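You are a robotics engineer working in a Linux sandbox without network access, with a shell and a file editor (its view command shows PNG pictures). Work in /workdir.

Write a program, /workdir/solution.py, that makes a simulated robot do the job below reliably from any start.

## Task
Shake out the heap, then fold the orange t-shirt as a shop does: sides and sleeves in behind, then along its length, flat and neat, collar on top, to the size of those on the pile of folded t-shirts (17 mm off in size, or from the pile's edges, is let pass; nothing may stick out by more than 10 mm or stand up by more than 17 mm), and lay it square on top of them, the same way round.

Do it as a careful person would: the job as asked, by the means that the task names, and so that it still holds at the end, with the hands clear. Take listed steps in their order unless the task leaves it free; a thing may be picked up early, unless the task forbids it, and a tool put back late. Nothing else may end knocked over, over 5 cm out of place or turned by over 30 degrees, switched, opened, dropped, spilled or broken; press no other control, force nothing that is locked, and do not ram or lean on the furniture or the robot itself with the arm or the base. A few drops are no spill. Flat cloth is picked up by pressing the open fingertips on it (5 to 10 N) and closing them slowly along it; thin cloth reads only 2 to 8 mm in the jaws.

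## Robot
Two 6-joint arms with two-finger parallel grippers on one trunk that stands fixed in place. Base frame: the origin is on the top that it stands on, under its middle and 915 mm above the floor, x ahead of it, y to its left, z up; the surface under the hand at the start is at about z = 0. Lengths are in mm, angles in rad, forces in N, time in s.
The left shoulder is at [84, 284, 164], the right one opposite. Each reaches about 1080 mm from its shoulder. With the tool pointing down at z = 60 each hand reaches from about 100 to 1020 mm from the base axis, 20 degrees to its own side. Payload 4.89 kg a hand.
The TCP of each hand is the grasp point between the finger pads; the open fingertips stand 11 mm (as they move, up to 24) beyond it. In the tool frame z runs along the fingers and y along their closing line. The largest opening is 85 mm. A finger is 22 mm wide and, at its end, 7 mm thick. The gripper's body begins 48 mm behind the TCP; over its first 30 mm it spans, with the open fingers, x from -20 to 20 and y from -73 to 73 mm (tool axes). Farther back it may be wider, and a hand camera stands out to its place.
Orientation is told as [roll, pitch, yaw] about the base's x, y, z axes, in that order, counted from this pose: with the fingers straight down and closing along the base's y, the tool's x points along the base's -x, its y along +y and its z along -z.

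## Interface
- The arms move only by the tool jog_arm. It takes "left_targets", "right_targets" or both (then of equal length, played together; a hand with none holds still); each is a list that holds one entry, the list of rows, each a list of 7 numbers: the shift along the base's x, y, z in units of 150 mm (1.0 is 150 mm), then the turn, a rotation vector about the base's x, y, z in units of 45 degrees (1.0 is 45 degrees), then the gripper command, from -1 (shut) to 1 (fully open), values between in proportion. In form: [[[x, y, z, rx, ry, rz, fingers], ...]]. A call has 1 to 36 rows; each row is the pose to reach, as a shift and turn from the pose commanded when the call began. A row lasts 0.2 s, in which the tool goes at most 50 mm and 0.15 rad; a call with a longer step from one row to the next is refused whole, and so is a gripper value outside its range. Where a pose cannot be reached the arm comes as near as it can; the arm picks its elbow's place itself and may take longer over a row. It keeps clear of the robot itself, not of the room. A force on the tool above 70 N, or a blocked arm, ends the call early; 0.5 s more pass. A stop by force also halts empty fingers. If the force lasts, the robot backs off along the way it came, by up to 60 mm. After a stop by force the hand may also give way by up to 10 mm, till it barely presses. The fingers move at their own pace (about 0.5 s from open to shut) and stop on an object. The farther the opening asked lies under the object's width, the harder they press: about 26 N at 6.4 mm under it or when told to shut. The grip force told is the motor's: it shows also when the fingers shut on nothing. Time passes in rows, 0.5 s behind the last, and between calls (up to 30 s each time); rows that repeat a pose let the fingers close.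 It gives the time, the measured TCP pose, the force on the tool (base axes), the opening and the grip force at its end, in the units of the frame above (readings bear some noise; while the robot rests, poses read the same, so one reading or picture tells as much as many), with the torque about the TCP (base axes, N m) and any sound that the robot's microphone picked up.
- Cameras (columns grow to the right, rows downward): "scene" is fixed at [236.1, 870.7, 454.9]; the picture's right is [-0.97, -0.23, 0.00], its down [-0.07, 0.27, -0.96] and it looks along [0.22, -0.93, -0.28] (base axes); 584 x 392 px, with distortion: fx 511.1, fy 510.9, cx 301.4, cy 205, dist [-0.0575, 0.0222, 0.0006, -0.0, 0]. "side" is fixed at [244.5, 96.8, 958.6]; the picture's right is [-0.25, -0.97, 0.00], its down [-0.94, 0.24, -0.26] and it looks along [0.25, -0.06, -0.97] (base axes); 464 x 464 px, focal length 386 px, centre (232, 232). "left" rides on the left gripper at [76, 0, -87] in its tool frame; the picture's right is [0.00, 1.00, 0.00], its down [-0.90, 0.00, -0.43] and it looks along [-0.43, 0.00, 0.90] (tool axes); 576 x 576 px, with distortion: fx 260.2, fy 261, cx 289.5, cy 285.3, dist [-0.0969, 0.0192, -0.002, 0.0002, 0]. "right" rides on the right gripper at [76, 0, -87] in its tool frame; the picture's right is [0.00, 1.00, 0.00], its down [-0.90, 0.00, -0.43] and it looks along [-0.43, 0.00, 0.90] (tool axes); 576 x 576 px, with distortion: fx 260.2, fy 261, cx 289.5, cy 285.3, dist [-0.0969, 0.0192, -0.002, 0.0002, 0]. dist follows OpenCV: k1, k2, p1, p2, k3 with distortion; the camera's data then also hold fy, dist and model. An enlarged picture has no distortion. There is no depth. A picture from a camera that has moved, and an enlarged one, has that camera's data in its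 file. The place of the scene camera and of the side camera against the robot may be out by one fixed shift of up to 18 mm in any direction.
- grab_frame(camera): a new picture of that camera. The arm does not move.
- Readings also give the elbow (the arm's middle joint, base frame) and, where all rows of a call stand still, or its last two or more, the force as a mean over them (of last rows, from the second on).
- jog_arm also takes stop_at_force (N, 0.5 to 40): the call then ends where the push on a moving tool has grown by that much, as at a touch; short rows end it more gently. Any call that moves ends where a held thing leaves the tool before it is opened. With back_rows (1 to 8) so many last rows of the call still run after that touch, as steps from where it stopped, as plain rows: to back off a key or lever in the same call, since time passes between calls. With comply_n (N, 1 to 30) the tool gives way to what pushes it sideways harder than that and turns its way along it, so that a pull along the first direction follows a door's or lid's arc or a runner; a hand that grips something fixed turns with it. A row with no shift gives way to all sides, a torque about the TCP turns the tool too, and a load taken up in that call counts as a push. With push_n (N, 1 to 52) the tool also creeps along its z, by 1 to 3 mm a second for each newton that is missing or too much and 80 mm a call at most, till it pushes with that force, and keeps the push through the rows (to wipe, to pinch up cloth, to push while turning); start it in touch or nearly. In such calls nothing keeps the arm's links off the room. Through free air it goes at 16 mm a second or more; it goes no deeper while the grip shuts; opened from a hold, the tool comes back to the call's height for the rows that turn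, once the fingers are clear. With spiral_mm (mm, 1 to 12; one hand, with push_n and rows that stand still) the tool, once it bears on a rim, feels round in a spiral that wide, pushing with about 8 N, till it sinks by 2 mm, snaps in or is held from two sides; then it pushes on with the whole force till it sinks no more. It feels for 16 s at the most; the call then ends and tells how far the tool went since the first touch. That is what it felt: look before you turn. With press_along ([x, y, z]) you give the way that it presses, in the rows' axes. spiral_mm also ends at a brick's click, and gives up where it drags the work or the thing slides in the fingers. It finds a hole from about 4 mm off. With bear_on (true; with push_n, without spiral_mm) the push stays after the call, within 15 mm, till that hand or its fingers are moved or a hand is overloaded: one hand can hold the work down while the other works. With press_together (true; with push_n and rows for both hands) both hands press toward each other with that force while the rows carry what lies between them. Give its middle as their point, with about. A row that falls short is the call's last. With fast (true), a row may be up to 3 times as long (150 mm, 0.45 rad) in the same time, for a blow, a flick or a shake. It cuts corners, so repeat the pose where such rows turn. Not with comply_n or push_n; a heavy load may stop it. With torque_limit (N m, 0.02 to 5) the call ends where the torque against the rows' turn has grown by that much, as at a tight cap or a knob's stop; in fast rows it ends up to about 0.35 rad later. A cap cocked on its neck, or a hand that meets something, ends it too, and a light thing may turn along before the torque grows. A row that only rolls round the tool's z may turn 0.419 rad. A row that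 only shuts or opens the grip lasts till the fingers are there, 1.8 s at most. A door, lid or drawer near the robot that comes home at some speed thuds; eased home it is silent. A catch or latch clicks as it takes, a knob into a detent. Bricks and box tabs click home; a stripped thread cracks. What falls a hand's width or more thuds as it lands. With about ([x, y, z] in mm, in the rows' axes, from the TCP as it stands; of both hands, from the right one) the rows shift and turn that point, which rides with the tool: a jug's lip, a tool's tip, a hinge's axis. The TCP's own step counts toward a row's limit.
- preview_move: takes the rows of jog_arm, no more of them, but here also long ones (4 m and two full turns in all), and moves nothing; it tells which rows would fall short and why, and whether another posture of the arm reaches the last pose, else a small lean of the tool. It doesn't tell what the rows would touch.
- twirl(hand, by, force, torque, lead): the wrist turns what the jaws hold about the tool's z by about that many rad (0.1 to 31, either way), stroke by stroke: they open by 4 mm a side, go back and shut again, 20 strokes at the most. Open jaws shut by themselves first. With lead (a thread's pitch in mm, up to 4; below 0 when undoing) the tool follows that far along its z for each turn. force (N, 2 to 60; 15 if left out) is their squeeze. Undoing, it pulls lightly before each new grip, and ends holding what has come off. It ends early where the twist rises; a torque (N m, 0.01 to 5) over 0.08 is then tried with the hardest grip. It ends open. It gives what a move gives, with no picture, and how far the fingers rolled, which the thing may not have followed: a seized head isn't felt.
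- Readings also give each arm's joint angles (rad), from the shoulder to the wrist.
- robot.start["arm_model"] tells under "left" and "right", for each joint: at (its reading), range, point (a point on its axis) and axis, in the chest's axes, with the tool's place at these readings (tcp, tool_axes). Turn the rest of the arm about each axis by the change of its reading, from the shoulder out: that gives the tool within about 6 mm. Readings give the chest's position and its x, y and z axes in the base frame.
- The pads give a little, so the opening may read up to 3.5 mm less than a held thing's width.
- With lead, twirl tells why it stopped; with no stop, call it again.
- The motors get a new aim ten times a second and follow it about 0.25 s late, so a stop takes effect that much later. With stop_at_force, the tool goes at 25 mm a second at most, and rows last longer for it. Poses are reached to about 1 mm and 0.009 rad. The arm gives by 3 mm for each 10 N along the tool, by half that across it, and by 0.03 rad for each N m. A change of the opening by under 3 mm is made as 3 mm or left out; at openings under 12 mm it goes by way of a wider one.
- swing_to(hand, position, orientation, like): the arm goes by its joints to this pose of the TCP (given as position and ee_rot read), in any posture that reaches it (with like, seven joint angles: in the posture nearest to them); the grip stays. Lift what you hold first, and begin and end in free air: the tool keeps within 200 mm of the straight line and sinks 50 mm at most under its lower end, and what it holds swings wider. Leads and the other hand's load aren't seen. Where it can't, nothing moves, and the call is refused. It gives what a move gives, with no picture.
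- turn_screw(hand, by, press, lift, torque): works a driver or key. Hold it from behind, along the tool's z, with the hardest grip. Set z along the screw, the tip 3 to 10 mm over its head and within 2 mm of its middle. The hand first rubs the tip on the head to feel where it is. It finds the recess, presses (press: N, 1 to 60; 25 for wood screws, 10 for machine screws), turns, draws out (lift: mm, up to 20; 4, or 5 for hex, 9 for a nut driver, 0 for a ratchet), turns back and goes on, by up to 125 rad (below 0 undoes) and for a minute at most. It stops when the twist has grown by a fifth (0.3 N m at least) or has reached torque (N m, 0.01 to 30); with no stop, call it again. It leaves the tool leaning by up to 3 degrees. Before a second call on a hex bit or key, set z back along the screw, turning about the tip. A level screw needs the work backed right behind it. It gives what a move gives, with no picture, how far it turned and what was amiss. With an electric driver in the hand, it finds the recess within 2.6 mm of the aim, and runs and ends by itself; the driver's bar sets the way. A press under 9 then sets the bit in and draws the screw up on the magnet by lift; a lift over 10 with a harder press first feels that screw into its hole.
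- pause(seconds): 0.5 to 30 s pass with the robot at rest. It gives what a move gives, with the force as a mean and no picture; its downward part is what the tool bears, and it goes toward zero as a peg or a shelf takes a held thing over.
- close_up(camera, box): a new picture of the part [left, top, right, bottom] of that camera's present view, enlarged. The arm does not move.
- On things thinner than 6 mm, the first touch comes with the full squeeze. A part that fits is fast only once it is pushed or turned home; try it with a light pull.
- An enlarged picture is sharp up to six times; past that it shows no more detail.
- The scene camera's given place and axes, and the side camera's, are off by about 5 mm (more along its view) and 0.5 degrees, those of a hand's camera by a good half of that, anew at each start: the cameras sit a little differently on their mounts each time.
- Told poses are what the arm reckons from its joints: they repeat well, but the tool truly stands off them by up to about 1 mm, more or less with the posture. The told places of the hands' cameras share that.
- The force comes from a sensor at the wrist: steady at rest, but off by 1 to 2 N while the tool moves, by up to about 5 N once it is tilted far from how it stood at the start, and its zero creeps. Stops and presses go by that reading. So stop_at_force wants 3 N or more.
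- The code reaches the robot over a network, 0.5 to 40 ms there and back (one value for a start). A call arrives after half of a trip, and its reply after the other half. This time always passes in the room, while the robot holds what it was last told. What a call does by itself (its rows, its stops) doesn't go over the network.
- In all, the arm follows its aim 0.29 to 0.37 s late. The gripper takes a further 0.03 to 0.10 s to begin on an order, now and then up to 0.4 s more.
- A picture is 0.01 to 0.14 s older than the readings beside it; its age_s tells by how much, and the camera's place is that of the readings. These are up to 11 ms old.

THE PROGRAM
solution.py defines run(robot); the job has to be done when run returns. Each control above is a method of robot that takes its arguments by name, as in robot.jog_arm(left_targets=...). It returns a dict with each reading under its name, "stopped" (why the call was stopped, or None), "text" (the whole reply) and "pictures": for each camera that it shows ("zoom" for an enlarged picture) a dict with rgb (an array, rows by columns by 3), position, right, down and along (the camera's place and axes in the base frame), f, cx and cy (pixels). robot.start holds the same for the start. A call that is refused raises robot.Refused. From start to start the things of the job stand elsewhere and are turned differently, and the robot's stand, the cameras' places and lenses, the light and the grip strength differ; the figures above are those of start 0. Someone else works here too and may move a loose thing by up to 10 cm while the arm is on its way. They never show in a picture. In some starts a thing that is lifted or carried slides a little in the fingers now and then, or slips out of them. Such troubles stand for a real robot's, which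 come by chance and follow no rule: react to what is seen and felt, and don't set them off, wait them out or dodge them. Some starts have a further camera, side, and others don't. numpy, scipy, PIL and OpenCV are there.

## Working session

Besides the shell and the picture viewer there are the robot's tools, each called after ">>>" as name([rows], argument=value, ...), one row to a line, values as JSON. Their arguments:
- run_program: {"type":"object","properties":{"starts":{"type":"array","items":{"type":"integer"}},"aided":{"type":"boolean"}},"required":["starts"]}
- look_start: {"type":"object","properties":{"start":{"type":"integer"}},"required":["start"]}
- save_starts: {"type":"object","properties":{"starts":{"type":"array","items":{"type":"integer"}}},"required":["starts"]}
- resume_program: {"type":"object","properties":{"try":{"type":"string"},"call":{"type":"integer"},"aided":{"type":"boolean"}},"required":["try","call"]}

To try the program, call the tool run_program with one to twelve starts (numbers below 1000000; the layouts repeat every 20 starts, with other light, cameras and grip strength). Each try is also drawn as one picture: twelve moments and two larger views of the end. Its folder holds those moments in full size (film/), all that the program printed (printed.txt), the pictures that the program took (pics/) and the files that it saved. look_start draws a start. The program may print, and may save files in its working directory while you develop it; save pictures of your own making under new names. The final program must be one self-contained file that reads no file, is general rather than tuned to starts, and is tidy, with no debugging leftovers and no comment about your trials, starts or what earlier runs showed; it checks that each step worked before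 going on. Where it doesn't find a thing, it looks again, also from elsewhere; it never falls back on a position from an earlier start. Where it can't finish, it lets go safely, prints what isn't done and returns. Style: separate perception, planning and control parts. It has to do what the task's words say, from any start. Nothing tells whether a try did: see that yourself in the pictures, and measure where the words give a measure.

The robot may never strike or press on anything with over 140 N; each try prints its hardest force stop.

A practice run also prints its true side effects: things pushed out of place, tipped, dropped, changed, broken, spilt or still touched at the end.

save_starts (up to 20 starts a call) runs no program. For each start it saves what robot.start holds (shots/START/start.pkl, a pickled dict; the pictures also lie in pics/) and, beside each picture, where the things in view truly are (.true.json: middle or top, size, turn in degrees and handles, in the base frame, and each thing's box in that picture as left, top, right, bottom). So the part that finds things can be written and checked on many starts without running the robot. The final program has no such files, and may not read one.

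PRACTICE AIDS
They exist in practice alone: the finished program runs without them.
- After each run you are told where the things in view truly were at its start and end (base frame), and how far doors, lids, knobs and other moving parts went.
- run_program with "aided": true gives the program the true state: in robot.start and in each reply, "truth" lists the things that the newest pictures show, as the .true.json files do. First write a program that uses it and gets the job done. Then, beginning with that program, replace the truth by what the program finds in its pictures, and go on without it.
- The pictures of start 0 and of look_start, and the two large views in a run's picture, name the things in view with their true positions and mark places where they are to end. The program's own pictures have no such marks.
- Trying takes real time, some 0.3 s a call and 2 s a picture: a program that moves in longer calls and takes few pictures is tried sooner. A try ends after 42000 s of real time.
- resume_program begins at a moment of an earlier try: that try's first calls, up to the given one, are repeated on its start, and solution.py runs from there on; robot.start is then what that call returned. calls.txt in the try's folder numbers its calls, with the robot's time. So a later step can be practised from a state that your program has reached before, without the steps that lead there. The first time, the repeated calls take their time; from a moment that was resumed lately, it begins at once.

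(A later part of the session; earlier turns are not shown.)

```bash
cd /workdir && wc -l src/*.py dev/hooks.py && cat src/a_base.py src/b_cam.py
```

```text
   46 src/a_base.py
  356 src/b_cam.py
  159 src/c_arms.py
  384 src/d_plan.py
  111 src/e_rig.py
  256 src/f_job.py
  154 dev/hooks.py
 1466 total
"""Shake out a heaped t-shirt, fold it as a shop does and lay it on the pile.

Lengths are in mm and angles in rad, in the robot's base frame.
"""
import contextlib
import copy
import itertools
import re

import cv2
import numpy as np
from scipy import ndimage as ndi
from scipy.optimize import least_squares
from scipy.spatial import cKDTree
from scipy.spatial.transform import Rotation

HANDS = ("left", "right")
SIDE = {"left": 1, "right": -1}
OTHER = {"left": "right", "right": "left"}


class Setback(Exception):
    """A step did not work out."""


def unit(v):
    return np.asarray(v, float) / (np.linalg.norm(v) + 1e-12)


def normal(v):
    return np.array([-v[1], v[0]])


def heading(v):
    return np.arctan2(v[1], v[0])


def wrap(angle):
    return (angle + np.pi) % (2 * np.pi) - np.pi


def turn(angle):
    c, s = np.cos(angle), np.sin(angle)
    return np.array([[c, -s], [s, c]])


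# ---------------------------------------------------------------- perception

def project(picture, points):
    """The pixels of points in a picture; far outside it for points that it cannot show."""
    d = np.asarray(points, float) - picture["position"]
    depth = d @ np.asarray(picture["along"], float)
    x, y = (d @ np.asarray(picture[axis], float) / np.maximum(depth, 1.0) for axis in ("right", "down"))
    r2 = x * x + y * y
    hidden = (depth <= 1) | (r2 > 3.5)
    if picture.get("dist") is not None:
        k1, k2, p1, p2, k3 = picture["dist"]
        k = 1 + r2 * (k1 + r2 * (k2 + r2 * k3))
        x, y = x * k + 2 * p1 * x * y + p2 * (r2 + 2 * x * x), y * k + p1 * (r2 + 2 * y * y) + 2 * p2 * x * y
    pixels = np.stack([picture["f"] * x + picture["cx"], picture.get("fy", picture["f"]) * y + picture["cy"]], -1)
    return np.where(hidden[..., None], -1e4, pixels)


class Grid:
    """A part of the counter, divided into cells, as seen from straight above."""

    def __init__(self, x_range, y_range, cell=2.0):
        self.corner, self.cell = np.array([x_range[1], y_range[1]], float), cell
        self.shape = (int(np.ptp(x_range) / cell), int(np.ptp(y_range) / cell))
        self.points = self.corner - cell * np.moveaxis(np.indices(self.shape), 0, -1)

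    def cells(self, points):
        return (self.corner - points) / self.cell

    def colours(self, picture, z):
        """The picture laid on the level z."""
        pixels = project(picture, np.dstack([self.points, np.full(self.shape, z)])).astype(np.float32)
        return cv2.remap(np.ascontiguousarray(picture["rgb"]), pixels[..., 0], pixels[..., 1], cv2.INTER_LINEAR)

    def view(self, picture, z):
        """The tones on the level z against the counter's (green to red, blue to red, red), and which cells are seen."""
        rgb = self.colours(picture, z)
        seen = rgb.sum(-1) > 45
        tones = np.log(rgb + 3.0) @ np.array([[-1, -1, 1], [1, 0, 0], [0, 1, 0]])
        counter = tones[seen & (tones[..., 0] > -0.5) & (tones[..., 0] < -0.1)]
        return tones - (np.median(counter, 0) if len(counter) else 0), seen

    def depth(self, mask):
        """How far each cell lies inside a region; negative outside."""
        inner, outer = (cv2.distanceTransform(m.astype(np.uint8), cv2.DIST_L2, 5) for m in (mask, ~mask))
        return np.where(mask, inner - 0.5, 0.5 - outer).clip(-200, 200) * self.cell


def orange(tones, seen):
    return ndi.binary_opening(seen & (tones[..., 0] < -0.27) & (tones[..., 1] < -0.25), np.ones((2, 2)))


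def cool(tones, seen):
    return ndi.binary_opening(seen & (tones[..., 1] - tones[..., 0] > 0.18) & (tones[..., 1] > 0.4) & (tones[..., 2] < -0.3), np.ones((5, 5)))


def largest(mask):
    count, labels, stats, _ = cv2.connectedComponentsWithStats(mask.astype(np.uint8))
    return labels == 1 + np.argmax(stats[1:, cv2.CC_STAT_AREA]) if count > 1 else mask


def resample(ring, step):
    """Evenly spaced points round a closed outline, counter-clockwise, and their outward normals."""
    if cv2.contourArea(ring.astype(np.float32), True) < 0:
        ring = ring[::-1]
    ring = np.vstack([ring, ring[:1]])
    run = np.r_[0, np.cumsum(np.linalg.norm(np.diff(ring, axis=0), axis=1))]
    at = np.arange(0, run[-1] - step / 2, step)
    points = np.stack([np.interp(at, run, ring[:, k]) for k in (0, 1)], 1)
    along = np.roll(points, -2, 0) - np.roll(points, 2, 0)
    along /= np.linalg.norm(along, axis=1, keepdims=True) + 1e-9
    return points, np.stack([along[:, 1], -along[:, 0]], 1)


class Outline:
    """The orange shirt's silhouette on a level, from one picture or several."""

    def __init__(self, pictures, grid, z=3.0):
        self.grid, total, weight, printed = grid, 0.0, 1e-6, False
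        for picture in pictures:
            tones, seen = grid.view(picture, z)
            plain, blue = orange(tones, seen), tones[..., 1]
            nearby = ndi.binary_fill_holes(grid.depth(grid.depth(plain) > -50) > 50)
            ink = ndi.binary_opening(seen & nearby & ~plain & ((blue > 0.35) | (blue < -0.4)), np.ones((3, 3)))
            cloth = ndi.binary_fill_holes(largest(plain | (nearby & (grid.depth(ink) > -12))))
            total = total + seen * grid.depth(cloth).clip(-15, 15)
            weight = weight + seen
            printed = printed | ((grid.depth(cloth) > 5) & (blue > 0.1))
        self.mask = ndi.binary_fill_holes(largest(total / weight > 0))
        self.points = grid.points[self.mask]
        self.area = len(self.points) * grid.cell ** 2
        if self.area < 12000:
            raise Setback("the shirt is not in view")
        self.middle = self.points.mean(0)
        self.print = grid.points[printed & self.mask]
        self.shows_front = len(self.print) > 80
        self.depths = grid.depth(self.mask)
        ring = max(cv2.findContours(self.mask.astype(np.uint8), cv2.RETR_EXTERNAL, cv2.CHAIN_APPROX_NONE)[0], key=len)
        self.edge, self.normals = resample(ndi.gaussian_filter1d(grid.points[ring[:, 0, 1], ring[:, 0, 0]], 1.0, 0, mode="wrap"), 6.0)
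        self.edge += self.normals * grid.cell / 2

    def depth(self, points):
        cells = np.moveaxis(self.grid.cells(np.asarray(points, float)), -1, 0)
        return ndi.map_coordinates(self.depths, cells.reshape(2, -1), order=1, mode="nearest").reshape(cells.shape[1:])

    def rim(self, inside, out, reach=200.0):
        """Where the outline is left on the way from a point inside it in the direction out."""
        steps = np.arange(0, reach)
        outside = np.nonzero(self.depth(inside + steps[:, None] * out) < 0)[0]
        return inside + out * (steps[outside[0]] if len(outside) else reach)

    def tip(self, point):
        """The outline's point next to a given one, and the way that the cloth points there."""
        end = self.edge[np.argmin(np.linalg.norm(self.edge - point, axis=1))]
        return end, unit(end - self.points[np.linalg.norm(self.points - end, axis=1) < 45].mean(0))

    def tips(self):
        """Points of the outline well apart from each other, first those that stand out farthest and thinnest."""
        crowd, found = cKDTree(self.points).query_ball_point(self.edge, 35, return_length=True), []
        for point in self.edge[np.argsort(0.5 * crowd - np.linalg.norm(self.edge - self.middle, axis=1))]:
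            if all(np.linalg.norm(point - other) > 70 for other in found):
                found.append(point)
        return found

    def filled(self):
        """The points within the outline's convex hull."""
        hull = cv2.convexHull(np.argwhere(self.mask)[:, ::-1].astype(np.int32))
        return self.grid.points[cv2.fillConvexPoly(np.zeros(self.mask.shape, np.uint8), hull, 1) > 0]


# The flat shirt's pattern: u runs across it, v along it from the collar's top.
HALF_PATTERN = np.array([(157, -436), (159, -300), (165, -182), (208, -189), (252, -107), (138, -42), (51, 0), (30, -11)], float)
PATTERN = np.vstack([HALF_PATTERN, HALF_PATTERN[::-1] * [-1, 1]])
HEM_CORNER, ARMPIT, CUFF, SLEEVE_TIP, SHOULDER = HALF_PATTERN[[0, 2, 3, 4, 5]]
LENGTH = -HEM_CORNER[1]
EDGE, EDGE_NORMALS = resample(PATTERN, 6.0)
FABRIC = np.array([(u, v) for u in np.arange(-258, 259, 4.0) for v in np.arange(-438, 3, 4.0)
                   if cv2.pointPolygonTest(PATTERN.astype(np.float32), (u, v), False) >= 0])
BODY_EDGE = (abs(EDGE[:, 0]) < 130) | (EDGE[:, 1] < -205)
PRINT = np.array([0.0, -172.0])
CHEST = (abs(FABRIC - PRINT) < [80, 64]).all(1)


class Lay:
    """The pattern placed on the counter and folded along straight lines."""

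    def __init__(self, angle, shift, folds=(), matched=0.0):
        self.angle, self.shift, self.folds, self.matched = angle, np.asarray(shift, float), folds, matched
        self.across, self.up = turn(angle).T

    def flat(self, fabric):
        return np.asarray(fabric, float) @ turn(self.angle).T + self.shift

    def own(self, points):
        return (points - self.shift) @ turn(self.angle)

    def place(self, fabric):
        points = self.flat(fabric)
        for out, level in self.folds:
            points = points - np.clip(2 * (points @ out - level) - 6, 0, None)[..., None] * out
        return points

    def layered(self, site, radius):
        """Whether a site of the pattern is folded away, or other parts are folded over or under it."""
        near = np.linalg.norm(self.place(FABRIC) - self.flat(site), axis=1) < radius
        strangers = np.count_nonzero(near & (np.linalg.norm(FABRIC - site, axis=1) > radius + 20))
        return strangers > 14 or np.linalg.norm(self.place(site) - self.flat(site)) > 10


def likely_lays(outline):
    """Placings of the pattern that many of the outline's points vote for."""
    between = heading(outline.normals.T)[:, None] - heading(EDGE_NORMALS.T)
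    pivot, angles = np.array([0, -LENGTH / 2]), np.radians(np.arange(0, 360, 3))
    votes = np.zeros((len(angles), 100, 100), np.float32)
    for k, angle in enumerate(angles):
        i, j = np.nonzero(np.cos(between - angle) > 0.97)
        bins = np.rint((outline.edge[i] - (EDGE[j] - pivot) @ turn(angle).T - outline.middle) / 6 + 50).astype(int)
        np.add.at(votes[k], tuple(bins[((bins >= 0) & (bins < 100)).all(1)].T), 1)
        votes[k] = cv2.GaussianBlur(votes[k], (0, 0), 1.0)
    peaks = np.argwhere((votes == ndi.maximum_filter(votes, (5, 9, 9), mode="wrap")) & (votes > 0.25 * votes.max()))
    peaks = peaks[np.argsort(-votes[tuple(peaks.T)])[:40]]
    return [Lay(angles[k], outline.middle + (np.array([i, j]) - 50) * 6 - turn(angles[k]) @ pivot) for k, i, j in peaks]


def snug(outline, lay):
    """The placing, moved so that the pattern's edge lies best on the outline."""
    tree = cKDTree(outline.edge)
    for reach in (16, 12, 9, 7, 6):
        points = lay.flat(EDGE)
        distance, nearest = tree.query(points)
        near = (distance < reach) & (((EDGE_NORMALS @ turn(lay.angle).T) * outline.normals[nearest]).sum(1) > 0.8)
        if near.sum() < 8:
            break
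        middle, out = points[near].mean(0), outline.normals[nearest[near]]
        arm = points[near] - middle
        slopes = np.c_[out, (arm[:, 0] * out[:, 1] - arm[:, 1] * out[:, 0]) / 100]
        misses = ((outline.edge[nearest[near]] - points[near]) * out).sum(1)
        step = np.linalg.solve(slopes.T @ slopes + 0.5 * np.eye(3), slopes.T @ misses)
        lay = Lay(lay.angle + step[2] / 100, turn(step[2] / 100) @ (lay.shift - middle) + middle + step[:2], (), 6.0 * near.sum())
    return lay


def straight_edges(outline):
    """The outline's straight stretches, which may be folds, as outward normals and levels."""
    lines, ring = [], outline.edge.astype(np.float32)
    for points, slack, least in ((ring, 9, 45), (cv2.convexHull(ring, clockwise=False)[:, 0], 6, 70)):
        corners = cv2.approxPolyDP(points, slack, True)[:, 0]
        for a, b in zip(corners, np.roll(corners, -1, 0)):
            length, out = np.linalg.norm(b - a), -normal(unit(b - a))
            run = (ring - a) @ unit(b - a)
            near = ring[(run > 0) & (run < length) & (abs((ring - a) @ out) < 25) & (outline.normals @ out > 0.85)]
            if length > least and len(near) > 4:
                line = cv2.fitLine(near, cv2.DIST_HUBER, 0, 0.01, 0.01)[:, 0]
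                out = normal(line[:2]) * np.sign(normal(line[:2]) @ out)
                if not any(out @ o > 0.999 and abs(o @ line[2:] - level) < 5 for o, level in lines):
                    lines.append((out, out @ line[2:]))
    return lines


def read_lay(outline):
    """The placing of the pattern, with up to three folds, that explains the outline best."""
    lines, coarse = straight_edges(outline), outline.mask[1::3, 1::3]

    def covered(points):
        cells = np.clip((outline.grid.cells(points - 1) / 3).astype(int), 0, np.array(coarse.shape) - 1)
        mask = np.zeros_like(coarse)
        mask[tuple(cells.T)] = True
        return mask

    def misfit(lay):
        points = lay.place(FABRIC)
        wrong = np.count_nonzero(covered(points) != coarse) + 3 * np.count_nonzero(printed & ~covered(points[CHEST]))
        return 36.0 * wrong + 1200 * len(lay.folds) - 8 * lay.matched

    def with_folds(lay):
        for _ in range(3):
            edge = lay.place(EDGE)
            folded = [Lay(lay.angle, lay.shift, lay.folds + (line,), lay.matched) for line in lines
                      if (edge @ line[0]).max() > line[1] + 18]
            best = min([lay] + folded, key=misfit)
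            if best is lay:
                break
            lay = best
        return lay

    printed = covered(outline.print)
    lays = sorted((snug(outline, lay) for lay in likely_lays(outline)), key=lambda lay: -lay.matched)
    return min(map(with_folds, lays[:20]), key=misfit)


class Block:
    """Something folded to a rectangle: its middle, the way its collar points, its size and top."""

    def __init__(self, middle, up, width, length, top=0.0):
        self.middle, self.up, self.left = middle, up, normal(up)
        self.width, self.length, self.top = width, length, top

    def at(self, along, aside=0.0):
        return self.middle + self.up * along + self.left * aside

    def own(self, points):
        """How far points lie from its middle towards the collar and to the left."""
        return np.moveaxis((points - self.middle) @ np.c_[self.up, self.left], -1, 0)


def box_round(points, up):
    """The rectangle round points whose length runs about along up, turned to fit their sides."""
    def spans(direction):
        return np.percentile(points @ np.c_[direction, normal(direction)], [1.5, 98.5], axis=0)
    up = min((turn(a) @ up for a in np.radians(np.arange(-12, 12.1, 0.5))), key=lambda d: np.prod(np.diff(spans(d), axis=0)))
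    ends = np.percentile(points @ up, [0.02, 99.98]) + [-1, 1]
    sides = spans(up)[:, 1]
    return Block(up * ends.mean() + normal(up) * sides.mean(), up, np.ptp(sides) / 0.97, np.ptp(ends))


COLLAR_POINTS, ROUNDING = 6.0, 6.0  # what a folded shirt's top face lacks of its whole size


def find_pile(pictures, grid):
    """The top shirt of the pile: the cool-coloured rectangle on which the pictures agree."""
    def region(z):
        masks = [cool(*grid.view(picture, z)) for picture in pictures]
        count, labels, stats, _ = cv2.connectedComponentsWithStats(np.all(masks, 0).astype(np.uint8))
        for k in np.argsort(-stats[1:, cv2.CC_STAT_AREA]) + 1:
            points = grid.points[labels == k].astype(np.float32)
            size = sorted(cv2.minAreaRect(points)[1])
            if 140 < size[0] and size[1] < 300 and len(points) * grid.cell ** 2 > 0.8 * np.prod(size):
                either = ndi.binary_propagation(labels == k, mask=np.any(masks, 0) & (grid.depth(labels == k) > -25))
                return len(points) / either.sum(), z, points
        return 0.0, z, None

    agreement, level, points = max(map(region, np.arange(16.0, 80, 4)), key=lambda found: found[0])
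    if agreement < 0.85:
        return None
    _, size, degrees = cv2.minAreaRect(points)
    block = box_round(points, turn(np.radians(degrees) + (size[1] > size[0]) * np.pi / 2)[:, 0])
    along, _ = block.own(points)
    if np.sum(along > block.length / 2 - 16) > np.sum(along < 16 - block.length / 2):
        block = Block(block.middle, -block.up, block.width, block.length)
    return Block(block.at(4), block.up, block.width + 2 * ROUNDING, block.length + COLLAR_POINTS + ROUNDING, level)


def things_round(pile, pictures, grid):
    """Points on whatever stands beyond the pile, as high as a hand that works there: no picture shows bare counter behind them."""
    along, aside = pile.own(grid.points)
    beyond = (along > pile.length / 2 + 8) & (along < pile.length / 2 + 150) & (abs(aside) < pile.width / 2 + 40)
    points = []
    for z in (110.0, 150.0):
        views = [grid.view(picture, z) for picture in pictures]
        foreign = [seen & ((abs(tones[..., 0] - 0.4 * tones[..., 1]) > 0.17) | (tones[..., 2] < -1)) for tones, seen in views]
        filled = ndi.binary_opening(np.all(foreign, 0), np.ones((5, 5)))
        points += [(*point, z) for point in grid.points[beyond & filled & ~ndi.binary_erosion(filled, border_value=1)][::2]]
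    return np.reshape(points, (-1, 3))


def things_on(grid, pictures, outline):
    """Points on low things that stand on the counter: sharp edges, other than the shirt's, on which two pictures agree above it."""
    sharpness = 0.0
    for z in (30, 38, 46, 54):
        a, b = (np.dstack([ndi.gaussian_filter(np.log(grid.colours(picture, z) + 3.0), (1.3, 1.3, 0), order) for order in ((1, 0, 0), (0, 1, 0))])
                for picture in pictures)
        sharpness = np.maximum(sharpness, np.minimum(np.linalg.norm(a, axis=-1), np.linalg.norm(b, axis=-1)) * ((a * b).sum(-1) > 0))
    labels, _ = ndi.label((sharpness > 2.3 * np.median(sharpness)) & (outline.depth(grid.points) < -35), np.ones((3, 3)))
    edges = (np.bincount(labels.ravel()) > 50)[labels] & (labels > 0)
    points = grid.points[::3, ::3][edges[::3, ::3]]
    return np.c_[points, np.full(len(points), 35.0)]


def side_reach(outline, block, side):
    """How far one side of a folded shirt lies from its middle, row by row up to the shoulder."""
    along, aside = block.own(outline.points)
    return np.array([(side * aside[abs(along - row) < 6]).max(initial=0) for row in np.arange(15 - block.length / 2, block.length / 2 - 40, 12)])


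def ragged(outline, block):
    """How far anything sticks out at the sides of a folded shirt."""
    return max(reach.max() - np.median(reach) for reach in (side_reach(outline, block, side) for side in (1, -1)))


def shoulder_drop(outline, block):
    """How far the corners lie behind the collar; a hem that shows beyond the shoulders fills them."""
    along, aside = block.own(outline.points)
    return along.max() - np.mean([along[side * aside > np.median(side_reach(outline, block, side)) - 12].max() for side in (1, -1)])


def overhangs(outline, pile):
    """How far a shirt reaches beyond each of the pile's four edges."""
    along, aside = pile.own(outline.edge)
    return np.array([along.max(), -along.min(), aside.max(), -aside.min()]) - np.repeat([pile.length, pile.width], 2) / 2


def cloth_near(picture, grid, spot, out):
    """Whether the picture shows cloth on the counter round a spot, or a little behind it."""
    along, aside = Block(spot, out, 0, 0).own(grid.points)
    return np.count_nonzero(orange(*grid.view(picture, 3.0)) & (abs(along + 10) < 35) & (abs(aside) < 35)) > 100
```

```bash
cd /workdir && cat src/c_arms.py src/d_plan.py
```

```text
# ---------------------------------------------------------------- planning
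# A hand's state is [x, y, z, yaw, lean x, lean y, opening]: the fingers point down, turned by
# yaw about the vertical, then swung towards the horizontal direction lean by its length.

TOOL_DOWN = np.diag([-1.0, 1.0, -1.0])
OPEN = 85.0


def state(xy, z, yaw=0.0, opening=OPEN, lean=(0.0, 0.0)):
    return np.array([xy[0], xy[1], z, yaw, lean[0], lean[1], opening], float)


def changed(s, by=(0, 0, 0), **new):
    """A copy of a hand's state, shifted and with some of its parts replaced."""
    s = s.copy()
    s[:len(by)] += by
    for name, value in new.items():
        s[{"xy": slice(0, 2), "z": 2, "yaw": 3, "lean": slice(4, 6), "opening": 6}[name]] = value
    return s


def attitude(s):
    return Rotation.from_rotvec([s[5], -s[4], 0.0]) * Rotation.from_rotvec([0.0, 0.0, s[3]])


def tip_reach(opening):
    """How far the fingertips stand beyond the tool's point."""
    return float(np.interp(opening, [0, 15, 30, 45, 60, 85], [24.2, 24.2, 23.8, 21.8, 19.0, 10.9]))


def fingertips(point, yaw, lean=(0.0, 0.0), opening=0.0):
    """The state that puts the middle between the fingertips at a point."""
    s = state(point[:2], point[2], yaw, opening, lean)
    return changed(s, attitude(s).apply([0, 0, tip_reach(opening)]))


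def gaps(a, a_radii, b, b_radii):
    """The least gap between two sets of capsules, each given by its two ends and its radius."""
    u, v = (a[:, 1] - a[:, 0])[:, None], (b[:, 1] - b[:, 0])[None]
    w = a[:, None, 0] - b[None, :, 0]
    uu, uv, vv = (u * u).sum(-1) + 1e-6, (u * v).sum(-1), (v * v).sum(-1) + 1e-6
    uw, vw = (u * w).sum(-1), (v * w).sum(-1)
    s = np.clip((uv * vw - vv * uw) / (uu * vv - uv * uv + 1e-6), 0, 1)
    t = np.clip((uv * s + vw) / vv, 0, 1)
    s = np.clip((uv * t - uw) / uu, 0, 1)
    return (np.linalg.norm(w + s[..., None] * u - t[..., None] * v, axis=-1) - a_radii[:, None] - b_radii).min(initial=np.inf)


class Arm:
    """One arm, elbow up, as a chain of capsules."""

    RADII = np.array([62, 60, 50, 58, 42, 42, 42, 42, 26, 22, 16.0])
    POST, POST_RADIUS = np.array([[[0, 0, 0], [0, 0, 900.0]]]), np.array([45.0])
    FAR, LOW = 686.0, 90.0  # the hand does not go both that far ahead and that low: other things stand there

    def __init__(self, start, hand):
        model = start["arm_model"][hand]
        points = np.array(model["point"]) + start["chest position"]
        across = np.array(model["axis"][1])
        self.side, self.base = SIDE[hand], points[0]
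        self.upper, self.fore = (np.linalg.norm(np.cross(points[j] - points[i], across)) for i, j in ((1, 3), (3, 4)))
        self.offsets = (points[[1, 4, 5]] - self.base) @ across
        self.things = np.zeros((0, 3))
        self.link = abs((points[6] - points[5]) @ model["axis"][5])
        self.tool = (np.array(model["tcp"]) + start["chest position"] - points[5]) @ model["tool_axes"][2]

    def shape(self, s):
        """The capsules for a hand's state, and the room left to the arm's own limits."""
        p = s[:3]
        x, y, z = (attitude(s).as_matrix() @ TOOL_DOWN).T
        wrist = p - self.tool * z
        radius = np.linalg.norm((wrist - self.base)[:2])
        azimuth = heading(wrist - self.base) - np.arcsin(np.clip(self.offsets[2] / radius, -1, 1))
        out = np.array([np.cos(azimuth), np.sin(azimuth), 0.0])
        across = np.array([-out[1], out[0], 0.0])
        ahead = unit(np.cross(z, across))
        knee = wrist - self.link * ahead
        r, h = (knee - self.base) @ out, knee[2] - self.base[2]
        span = np.hypot(r, h)
        bend = np.arccos(np.clip((span ** 2 - self.upper ** 2 - self.fore ** 2) / (2 * self.upper * self.fore), -1, 1))
        slope = np.arctan2(r, h) - np.arctan2(self.fore * np.sin(bend), self.upper + self.fore * np.cos(bend))
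        elbow = self.base + self.upper * (np.sin(slope) * out + [0, 0, np.cos(slope)])
        root = knee + across * (self.offsets[1] - self.offsets[2])
        offset, knuckle = self.offsets[0] * across, (38 + 0.12 * s[6]) * y
        parts = np.array([
            (self.base * [1, 1, 0], self.base), (self.base, self.base + offset), (self.base + offset, elbow + offset),
            (elbow + offset, elbow), (elbow, root), (root + 15 * self.side * across, knee),
            (knee - 15 * ahead, wrist), (wrist - 15 * z, p - 85 * z),
            (p - 55 * z + knuckle, p - 55 * z - knuckle), (p - 95 * z + 30 * x, p - 95 * z + 76 * x),
            (p + s[6] / 2 * y, p - s[6] / 2 * y)])
        roll = np.arctan2(-x @ np.cross(ahead, z), -x @ ahead)
        roll = s[3] - azimuth + wrap(roll - s[3] + azimuth)
        room = min(self.upper + self.fore - span + 5, span - 145, radius - abs(self.offsets[2]),
                   200 * (3.05 - abs(roll)), 200 * (slope + 1.6), 100 * (0.95 - abs(z @ across)),
                   gaps(parts[5:], self.RADII[5:], parts[:3], self.RADII[:3]),
                   gaps(parts[2:], self.RADII[2:], self.POST, self.POST_RADIUS) + 10,
                   (parts[4:10, :, 2].min(1) - self.RADII[4:10]).min() + 10,
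                   (np.maximum(self.FAR - parts[7:, :, 0], parts[7:, :, 2] - self.LOW) - self.RADII[7:, None]).min(),
                   gaps(parts[6:], self.RADII[6:], np.stack([self.things] * 2, 1), 0.0) + 8)
        return parts, room


def route(start, legs, step):
    """Both hands' rows through the legs. A leg gives states by hand, and may set its "step" or "rows"."""
    rows = {hand: [start[hand]] for hand in HANDS}
    for leg in legs:
        moves = {hand: leg.get(hand, rows[hand][-1]) - rows[hand][-1] for hand in HANDS}
        pace, twist = leg.get("step", step), 0.42 if step > 50 else 0.14
        need = max(max(np.linalg.norm(m[:3]) / pace, (abs(m[3]) + np.linalg.norm(m[4:6])) / twist) for m in moves.values())
        count = max(int(np.ceil(need - 1e-6)), leg.get("rows", 1))
        for hand in HANDS:
            first = rows[hand][-1]
            rows[hand] += [changed(first + moves[hand] * k / count, opening=(first + moves[hand])[6]) for k in range(1, count + 1)]
    return {hand: np.array(rows[hand][1:]) for hand in HANDS}


class Body:
    """Both arms, for telling how much room a path leaves them."""

    SAFE, AMPLE = 12.0, 24.0

    def __init__(self, start):
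        self.arms = {hand: Arm(start, hand) for hand in HANDS}
        self.things = {}

    def avoid(self, where, points):
        self.things[where] = points
        for arm in self.arms.values():
            arm.things = np.vstack(list(self.things.values()))

    def strain(self, room):
        return max(self.AMPLE + 4 - room, 0) ** 2 / 100

    def rooms(self, path, lag=1):
        """The room in each row, also if one arm runs so many rows behind the other."""
        shapes = {hand: [self.arms[hand].shape(s) for s in path[hand]] for hand in HANDS}
        rooms, count = [room for hand in HANDS for _, room in shapes[hand]], len(path["left"])
        for i in range(count):
            for j in range(max(i - lag, 0), min(i + lag + 1, count)):
                rooms.append(gaps(shapes["left"][i][0], Arm.RADII, shapes["right"][j][0], Arm.RADII) + (-5 if i == j else 10))
        return np.array(rooms)

    def room(self, plan):
        legs = plan.legs()
        return self.rooms(route(legs[0], legs, 90.0), 0).min()

    def safe(self, groups):
        """The safe plans, group by group: those with ample room in their order, then the others by their room."""
        for plans in groups:
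            tight = []
            for plan in plans:
                room = self.room(plan)
                if room > self.AMPLE:
                    yield plan
                elif room > self.SAFE:
                    tight.append((room, plan))
            yield from (plan for _, plan in sorted(tight, key=lambda entry: -entry[0]))


MIDDLE = np.array([353.0, 45.0])  # of the free counter between the arms
AHEAD, LEFT = np.eye(2)


def parked(hand):
    return state((380, SIDE[hand] * 430), 430)


def viewpoint(hand):
    return state(MIDDLE + [32, SIDE[hand] * 190], 470)


class Grip:
    """A hold on the cloth's edge: one finger bears on the cloth, the other sweeps the edge up against it."""

    def __init__(self, edge, out, bite=20.0, gap=12.0, slants=(0.06, 0.06), thickness=1.0, clearance=16.0):
        self.anchor, self.out, self.opening = edge - bite * out, out, bite + gap
        self.slants, self.thickness, self.clearance = slants, thickness, clearance
        self.lean, self.press, self.yaw = -out * slants[1], 2.0, 0.0

    def pose(self, share, lift=0.0):
        """The hand's state with that share of the opening left."""
        opening, slant = share * self.opening, np.interp(share, (0.5, 1), self.slants[::-1])
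        press = self.press * np.interp(share, (0, 0.25), (0, 1))
        z = max((opening + 3) * np.sin(slant), self.thickness) - press
        across = np.r_[self.out * np.cos(slant), -np.sin(slant)]
        return fingertips(np.r_[self.anchor, z + lift] + across * max(opening, 2) / 2, self.yaw, -self.out * slant, opening)

    def hover(self):
        return self.pose(1.0, self.clearance + 30)

    def firmer(self):
        grip = copy.copy(self)
        grip.anchor, grip.opening, grip.press = self.anchor - 8 * self.out, self.opening + 10, self.press + 1
        return grip


def with_yaws(grips, spin=0.0):
    """The grips, by hand, with each choice of yaws that lets the fingers close across the edge."""
    def choices(hand):
        easy = -SIDE[hand] * 0.7 - spin / 2
        first = easy + wrap(2 * (heading(normal(grips[hand].out)) - easy)) / 2
        return first, first - np.pi * np.sign(first - easy + 1e-9)

    for yaws in itertools.product(*map(choices, grips)):
        chosen = {hand: copy.copy(grip) for hand, grip in grips.items()}
        for grip, yaw in zip(chosen.values(), yaws):
            grip.yaw = yaw
        yield chosen


def let_fall(ends, opening, wipe=0.0):
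    """Legs that open the outer fingers, so that the held edge falls, and wipe it flat. ends: hand -> point, way, yaw, lean."""
    def leg(onward, lift):
        return {hand: fingertips(point + np.r_[way * (opening / 2 - 2 + onward), lift], yaw, lean, opening)
                for hand, (point, way, yaw, lean) in ends.items()}

    return [{**leg(0, 1), "rows": 3}, *[{**leg(wipe, 1), "step": 14}] * (wipe > 0), {**leg(wipe, 12), "rows": 2}, leg(wipe, 45)]


class Plan:
    """Grips to make, stages of legs to run while holding, each with its step, and legs that let go."""

    def __init__(self, grips):
        self.grips = grips

    def stages(self):
        return []

    def release(self):
        return []

    def legs(self):
        hover = {hand: self.grips[hand].hover() if hand in self.grips else parked(hand) for hand in HANDS}
        legs = [hover, {hand: grip.pose(1.0) for hand, grip in self.grips.items()}] + [leg for stage, _ in self.stages() for leg in stage] + self.release()
        return [{hand: leg[hand] for hand in HANDS if hand in leg} for leg in legs]


class Dangle(Plan):
    """One hand shakes the shirt out in the air and trails it on the counter towards its own side."""

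    def __init__(self, grips):
        self.grips, (self.hand,) = grips, grips
        self.end = state((330, SIDE[self.hand] * 300), 60, opening=0)

    def stages(self):
        hand, side = self.hand, SIDE[self.hand]
        lifted = self.grips[hand].pose(0, np.interp(self.grips[hand].anchor[1], (280, 380), (150, 430)))
        top = state((330, -side * 170), 620, -side * 1.05, 0, turn(-side * 0.96)[:, 0] * 0.78)
        yield [{hand: lifted, "step": 75}, {hand: top, "step": 110}, *({hand: changed(top, (0, 0, dz))} for dz in (60, -70, 60, -70, 60, -40)),
               {hand: changed(top, (0, -side * 50, -80)), "rows": 2}, {hand: self.end, "step": 80}], 140.0

    def release(self):
        return [{self.hand: changed(self.end, opening=50), "rows": 2}, {self.hand: changed(self.end, (0, 0, 60), opening=50)}]


def reaching(hand, point, yaw):
    """The state for fingertips at a point; high up on the other arm's side, the hand leans to reach it."""
    lean = np.interp(-SIDE[hand] * point[1], (80, 280), (0, 0.45)) * np.interp(point[2], (100, 400), (0, 1))
    return fingertips(point, yaw, lean * np.array([0.4, -SIDE[hand]]))


class Relay(Plan):
    """Both hands lift the shirt, shake it taut between them and trail it flat on the counter.

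    A short stroke the other way first turns drooping sleeves and corners to the side that ends on top.
    """

    STROKE, REST = 220.0, 8.0

    def __init__(self, grips, spin, drag, end, hang, span, slide=25.0, stroke=True):
        self.grips, self.spin, self.drag, self.end, self.hang, self.span = grips, spin, drag, end, hang, span
        self.between = grips["left"].anchor - grips["right"].anchor
        self.start = grips["right"].anchor + self.between / 2
        self.touch = np.clip(end - drag * (hang + slide), (135, -300), (600, 270))
        self.stroke, self.by_hem = self.STROKE * stroke, hang > LENGTH - 25

    def hands(self, middle, z, share=1.0):
        span = np.linalg.norm(self.between) * (1 - share) + self.span * share
        half = turn(self.spin * share) @ unit(self.between) * span / 2
        return {hand: reaching(hand, np.r_[middle + SIDE[hand] * half, z], grip.yaw + self.spin * share) for hand, grip in self.grips.items()}

    def stages(self):
        over, top = self.touch + self.drag * 200, self.hang + 75
        yield [self.hands(self.start, 70, 0.0), *(self.hands(self.start + (over - self.start) * k, 70 + (top - 70) * k, k)
                                                  for k in np.linspace(0, 1, 6)[1:])], 110.0
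        legs = [self.hands(over, top + dz) for dz in (40, -45, 40, -45, 40, 0)]
        if self.stroke:
            legs += [{**self.hands(over, self.hang + 20), "rows": 3}, {**self.hands(self.touch, self.hang - self.stroke), "step": 70}]
        yield legs + [{**self.hands(self.touch, self.hang + 20), "rows": 5}, {"rows": 2},
                      {**self.hands(self.end - self.drag * 20, 28), "step": 70}, {**self.hands(self.end, self.REST), "rows": 2}], 110.0

    def release(self):
        ends = {}
        for hand, s in self.hands(self.end, 0).items():
            grip = self.grips[hand]
            way = turn(self.spin) @ grip.out
            ends[hand] = np.r_[s[:2], self.REST], way * (-1 if way @ self.drag < -0.7 else 1), s[3], (0, 0)
        return let_fall(ends, 32.0)


def askew(between):
    """How far the line from the right hand to the left one is turned from the robot's own."""
    return wrap(heading(between) - np.pi / 2)


def tip_grip(outline, point):
    return Grip(*outline.tip(point), bite=30.0, gap=16.0)


def dangles(outline, skip):
    """Dangles by the shirt's tips, those that stand out most first, after skipping so many."""
    tips = outline.tips()[:6]
    for tip in tips[skip:] + tips[:skip]:
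        for hand in HANDS[::1 if tip[1] > 150 else -1]:
            yield map(Dangle, with_yaws({hand: tip_grip(outline, tip)}))


def fetches(outline):
    """Dangles by a pinch on top of a shirt that lies on other things."""
    for way in (AHEAD, AHEAD - LEFT, -LEFT):
        spot = outline.rim(outline.middle, unit(way)) - 30 * unit(way)
        yield map(Dangle, with_yaws({"left": Grip(spot, unit(way), 30.0, 10.0, clearance=100.0)}))


def first_relays(grips, held):
    """Relays by two far tips of the shirt; held is the grip, by hand, that is already made."""
    both = {**grips, **held}
    between = both["left"].anchor - both["right"].anchor
    for x in (-108, -93, -78, -58, -38):
        yield [Relay({**both, **chosen}, -askew(between), -AHEAD, MIDDLE + [x, -35], 320.0, np.linalg.norm(between) + 20, stroke=False)
               for chosen in with_yaws(grips, -askew(between))]


def hem_edges(outline, lay, bare):
    """The places to hold the hem, next to its corners; None if the outline has no such corners, or no bare ones if asked."""
    corners = []
    for side in (1, -1):
        site, out = HEM_CORNER * [side, 1], side * lay.across - lay.up
        near = outline.edge[np.linalg.norm(outline.edge - lay.flat(site), axis=1) < (32 if bare else 75)]
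        if not len(near) or bare and lay.layered(site + [-25 * side, 10], 20) and lay.layered(site + [-15 * side, 0], 26):
            return None
        corners.append(near[np.argmax(near @ out)])
    along = unit(corners[0] - corners[1])
    if not 230 < np.linalg.norm(corners[0] - corners[1]) < 335 or not bare and abs(outline.depth(np.linspace(*corners, 12))).max() > 25:
        return None
    return [outline.rim(corner + 30 * lay.up - 12 * side * along, -lay.up) for corner, side in zip(corners, (1, -1))]


def shoulder_edges(outline, lay, sites, bare):
    """The places on the outline to hold sites on the shoulders; None if they do not lie there, or not bare if asked."""
    edges = [outline.rim(lay.flat(site) - 25 * lay.up, lay.up) for site in sites]
    for site, edge in zip(sites, edges):
        stretch = lay.flat(EDGE[np.linalg.norm(EDGE - site, axis=1) < 30])
        if np.linalg.norm(edge - lay.flat(site)) > 14 or bare and (lay.layered(site, 26) or np.mean(abs(outline.depth(stretch))) > 8):
            return None
    return edges


def relays(lay, sites, edges, layouts):
    """Relays by two sites on the hem or on the shoulders. A layout is the collar's heading, the middle and whether to turn over."""
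    if edges is None:
        return
    sign = 1 if sites[0][1] > -LENGTH / 2 else -1
    from_middle = sign * (np.mean(sites, 0)[1] + LENGTH / 2) - 20
    span = min(np.linalg.norm(sites[0] - sites[1]) + 2, np.linalg.norm(edges[0] - edges[1]) + 28)
    for angle, middle, over in layouts:
        spin, drag = wrap(angle - heading(lay.up) + np.pi * over), sign * turn(angle)[:, 0]
        for slide, order in itertools.product((25.0,) if sign < 0 else (90.0, 40.0), (edges, edges[::-1])):
            first = askew(order[0] - order[1])
            if max(abs(first), abs(first + spin)) < 2.2:
                yield [Relay(grips, spin, drag, middle + drag * from_middle, LENGTH / 2 + from_middle, span, slide)
                       for grips in with_yaws({hand: Grip(edge, sign * lay.up) for hand, edge in zip(HANDS, order)}, spin)]


def flattening_relays(outline, lay, hem_first):
    """Relays that bring the shirt nearer to lying flat and face down with its collar towards the robot, best first."""
    def crosswise(easier):
        layouts = [(angle, MIDDLE + shift, over) for angle, shift in ((1.47, [12, 15]), (-1.85, [22, -35])) for over in (False, True)]
        return sorted(layouts, key=lambda layout: abs(wrap(layout[0] - heading(lay.up) + np.pi * layout[2])) - 0.5 * easier * layout[0])

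    def by_hem(bare):
        sites = [(HEM_CORNER - [15, 0]) * [side, 1] for side in (1, -1)]
        return relays(lay, sites, hem_edges(outline, lay, bare), [(np.pi, MIDDLE, outline.shows_front)] + crosswise(-1))

    yield from by_hem(True)
    if hem_first and outline.area > 105000:
        yield from by_hem(False)
    for bare, places in itertools.product((True, False), ((125, -125), (125, -90), (90, -125), (90, -90), (125, -70), (70, -125))):
        sites = [np.array([u, np.interp(abs(u), *HALF_PATTERN[[6, 5, 4]].T)]) for u in places]
        yield from relays(lay, sites, shoulder_edges(outline, lay, sites, bare), crosswise(1))
    yield from by_hem(False)


class Fold(Plan):
    """Both hands turn a part of the shirt over a line and lay it on the rest. The line runs through a point, across out."""

    def __init__(self, grips, through, out, rest, rise, wipe):
        self.grips, self.through, self.out, self.rest, self.rise, self.wipe = grips, through, out, rest, rise, wipe

    def point(self, grip, angle):
        radius = (grip.anchor - self.through) @ self.out
        return np.r_[grip.anchor - self.out * radius * (1 - np.cos(angle)), self.rise * radius * np.sin(angle) + self.rest * angle / np.pi]

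    def hands(self, angle):
        return {hand: fingertips(self.point(grip, angle), grip.yaw, grip.lean * np.cos(angle)) for hand, grip in self.grips.items()}

    def stages(self):
        yield [self.hands(angle) for angle in np.linspace(0, np.pi, 11)[1:]], 45.0

    def release(self):
        ends = {hand: (self.point(grip, np.pi), -self.out, grip.yaw, -grip.lean) for hand, grip in self.grips.items()}
        return let_fall(ends, 32.0, self.wipe)


SIDE_LOSS, LENGTH_LOSS = 5.0, 11.0  # a fold's outer edge ends this far short of where the cloth is mirrored
TAPER = 0.026  # the sides run together towards the hem, so that its half hides under the collar's


def side_folds(outline, lay, side, half_width):
    """Folds of one side and its sleeve, held at the hem's corner and at the cuff."""
    out, chest = side * lay.across, SLEEVE_TIP[1] - 12
    edges = [outline.rim(lay.flat((side * 110, v)), out) for v in (HEM_CORNER[1] + 15, chest)]
    through = lay.flat((side * (half_width + SIDE_LOSS), chest))
    yield [Fold(grips, through, unit(out - TAPER * lay.up), 10.0, 0.8, 0.0) for order in (edges, edges[::-1])
           for grips in with_yaws({hand: Grip(edge, out) for hand, edge in zip(HANDS, order)})]


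def shoulder_corners(outline, block, inset=14.0):
    """Points on the shoulders of a folded shirt, next to its sides, by hand."""
    corners = {}
    for hand in HANDS:
        aside = block.left * np.sign(block.left @ LEFT) * SIDE[hand]
        corners[hand] = outline.rim(outline.rim(block.at(block.length / 2 - 55), aside) - aside * inset, block.up)
    return corners


LENGTH_RISE, LENGTH_BITE, LENGTH_REST, LENGTH_WIPE = 0.68, 32.0, 22.0, 20.0


def length_folds(outline, strip, length):
    """Folds of the collar's half on the hem's half."""
    through = strip.at(strip.length / 2 - length - LENGTH_LOSS)
    grips = {hand: Grip(corner, strip.up, LENGTH_BITE, 14.0, (0.08, 0.12), 3.0) for hand, corner in shoulder_corners(outline, strip).items()}
    for wipe in (LENGTH_WIPE, 0.0):
        yield [Fold(chosen, through, strip.up, LENGTH_REST, LENGTH_RISE, wipe) for chosen in with_yaws(grips)]


class Carry(Plan):
    """Both hands lift the folded shirt by its open end and trail it on the pile.

    Its phase is -3 where it first hangs, -2 beside the pile, -1 over it, 0 at the first touch and 1 when it lies.
    """

    PHASES = np.r_[-3:-0.9:0.5, -0.6, -0.3, 0:1.01:0.125]
    BULGE, ROLL, REST, SAG = 0.7, 5.0, 11.0, 16.0

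    def __init__(self, grips, packet, pile, body):
        self.grips, self.packet, self.pile = grips, packet, pile
        self.spin = wrap(heading(pile.up) - heading(packet.up))
        self.hang = np.mean([(grip.anchor - packet.middle) @ packet.up for grip in grips.values()]) + packet.length / 2
        self.aside = {hand: (grip.anchor - packet.middle) @ packet.left for hand, grip in grips.items()}
        self.places = np.array([packet.at(-packet.length / 2), pile.middle + [30, -170], pile.at(5), pile.at(-packet.length / 2)])
        leans = [self.fit_leans(body, 1.0, np.zeros((2, 2)), 7)]
        for phase in self.PHASES[-2::-1]:
            leans.insert(0, self.fit_leans(body, phase, leans[0], 3))
        self.path = [{hand: self.hand(hand, phase, lean) for hand, lean in zip(HANDS, pair)} for phase, pair in zip(self.PHASES, leans)]

    def turned(self, phase):
        return self.spin * np.interp(phase, (-3, -1), (0, 1))

    def point(self, phase, aside):
        """A point on the line between the hands, as if they did not lean."""
        place = [np.interp(phase, (-3, -2, -1, 0), part) for part in self.places.T] + turn(self.turned(phase)) @ self.packet.left * aside
        if phase <= 0:
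            return np.r_[place, self.pile.top + self.hang + np.interp(phase, (-0.3, 0), (22, 0))]
        shares = np.array([phase, 1 - phase])
        onward, up = (1 - self.BULGE) * shares + self.BULGE * np.sin(shares * np.pi / 2)
        return np.r_[place + self.pile.up * onward * (self.hang + self.ROLL), self.pile.top + self.REST + up * (self.hang - self.REST)]

    def hand(self, hand, phase, lean):
        point = self.point(phase, self.aside[hand])
        point[:2] -= self.pile.up * self.SAG * np.sin(lean[0]) * np.interp(phase, (0, 1), (1, 0))
        return fingertips(point, self.grips[hand].yaw + self.turned(phase), turn(heading(self.pile.up)) @ lean)

    def fit_leans(self, body, phase, near, spread):
        """Small leans, near the given ones, that keep the arms clear of each other, of things and of the hanging shirt."""
        easy = np.interp(phase, (-2, 0, 1), (0, -0.75, 0))
        edges = np.array([(self.point(phase, aside), self.point(min(phase, 0), aside) - [0, 0, self.hang])
                          for aside in (self.packet.width / 2, -self.packet.width / 2)])
        options = {hand: [] for hand in HANDS}
        for (hand, start), step in itertools.product(zip(HANDS, near), itertools.product(range(-spread, spread + 1), repeat=2)):
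            lean = start + 0.1 * np.array(step)
            poses = [self.hand(hand, phase, lean)]
            if phase == 1:
                poses += [leg[hand] for leg in self.opening({hand: poses[0]})[::2]]
            shapes, rooms = zip(*map(body.arms[hand].shape, poses))
            brush = min(gaps(shapes[0][:3], Arm.RADII[:3], edges, 15.0), 0)
            cost = (lean - (easy, 0)) ** 2 @ (1, 2) + 0.005 * np.dot(step, step) + body.strain(min(rooms)) + brush ** 2 / 300
            options[hand].append((cost, lean, shapes))
        best, least = None, np.inf
        for left, right in sorted(itertools.product(*options.values()), key=lambda pair: pair[0][0] + pair[1][0])[:1500]:
            if left[0] + right[0] > least:
                break
            cost = left[0] + right[0] + body.strain(min(gaps(a, Arm.RADII, b, Arm.RADII) for a, b in zip(left[2], right[2])) - 5)
            if cost < least:
                best, least = (left[1], right[1]), cost
        return best

    def rising(self, share):
        angle = share * np.pi / 2
        shift = np.r_[-self.packet.up * self.hang * (1 - np.cos(angle)), 6 + self.hang * np.sin(angle) * (0.75 + 0.25 * share)]
        return {hand: fingertips(np.r_[grip.anchor, 0] + shift, grip.yaw, grip.lean * (1 - share))
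                for hand, grip in self.grips.items()}

    def opening(self, states):
        return let_fall({hand: (self.point(1, self.aside[hand]), self.pile.up, s[3], s[4:6])
                         for hand, s in states.items()}, 26.0)

    def stages(self):
        yield [*map(self.rising, (0.2, 0.4, 0.6, 0.8))], 40.0
        yield [self.rising(1.0)] + self.path[:5] + [{**leg, "step": 20} for leg in self.path[5:7]], 40.0
        yield [{**self.path[7], "step": 15}] + self.path[8:], 30.0

    def release(self):
        return self.opening(self.path[-1])

    def putting_back(self):
        """Legs that undo the first stage."""
        ends = {hand: (np.r_[grip.anchor, 14], self.packet.up, grip.yaw, grip.lean) for hand, grip in self.grips.items()}
        return [*map(self.rising, (0.6, 0.4, 0.2, 0.05))] + let_fall(ends, 32.0, 12.0)


CARRY_BITE, CARRY_SLANTS = 25.0, ((0.14, 0.22), (0.1, 0.12), (0.04, 0.06))


def carries(outline, packet, hem, pile, body):
    """Carries by the shoulders and the hem under them, which lies at a point."""
    for slants in CARRY_SLANTS:
        grips = {hand: Grip(corner, packet.up, np.clip((corner - hem) @ packet.up, 0, 32) + CARRY_BITE, 12.0, slants, 7.0)
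                 for hand, corner in shoulder_corners(outline, packet).items()}
        yield (Carry(chosen, packet, pile, body) for chosen in with_yaws(grips) if body.room(Plan(chosen)) > body.SAFE)
```

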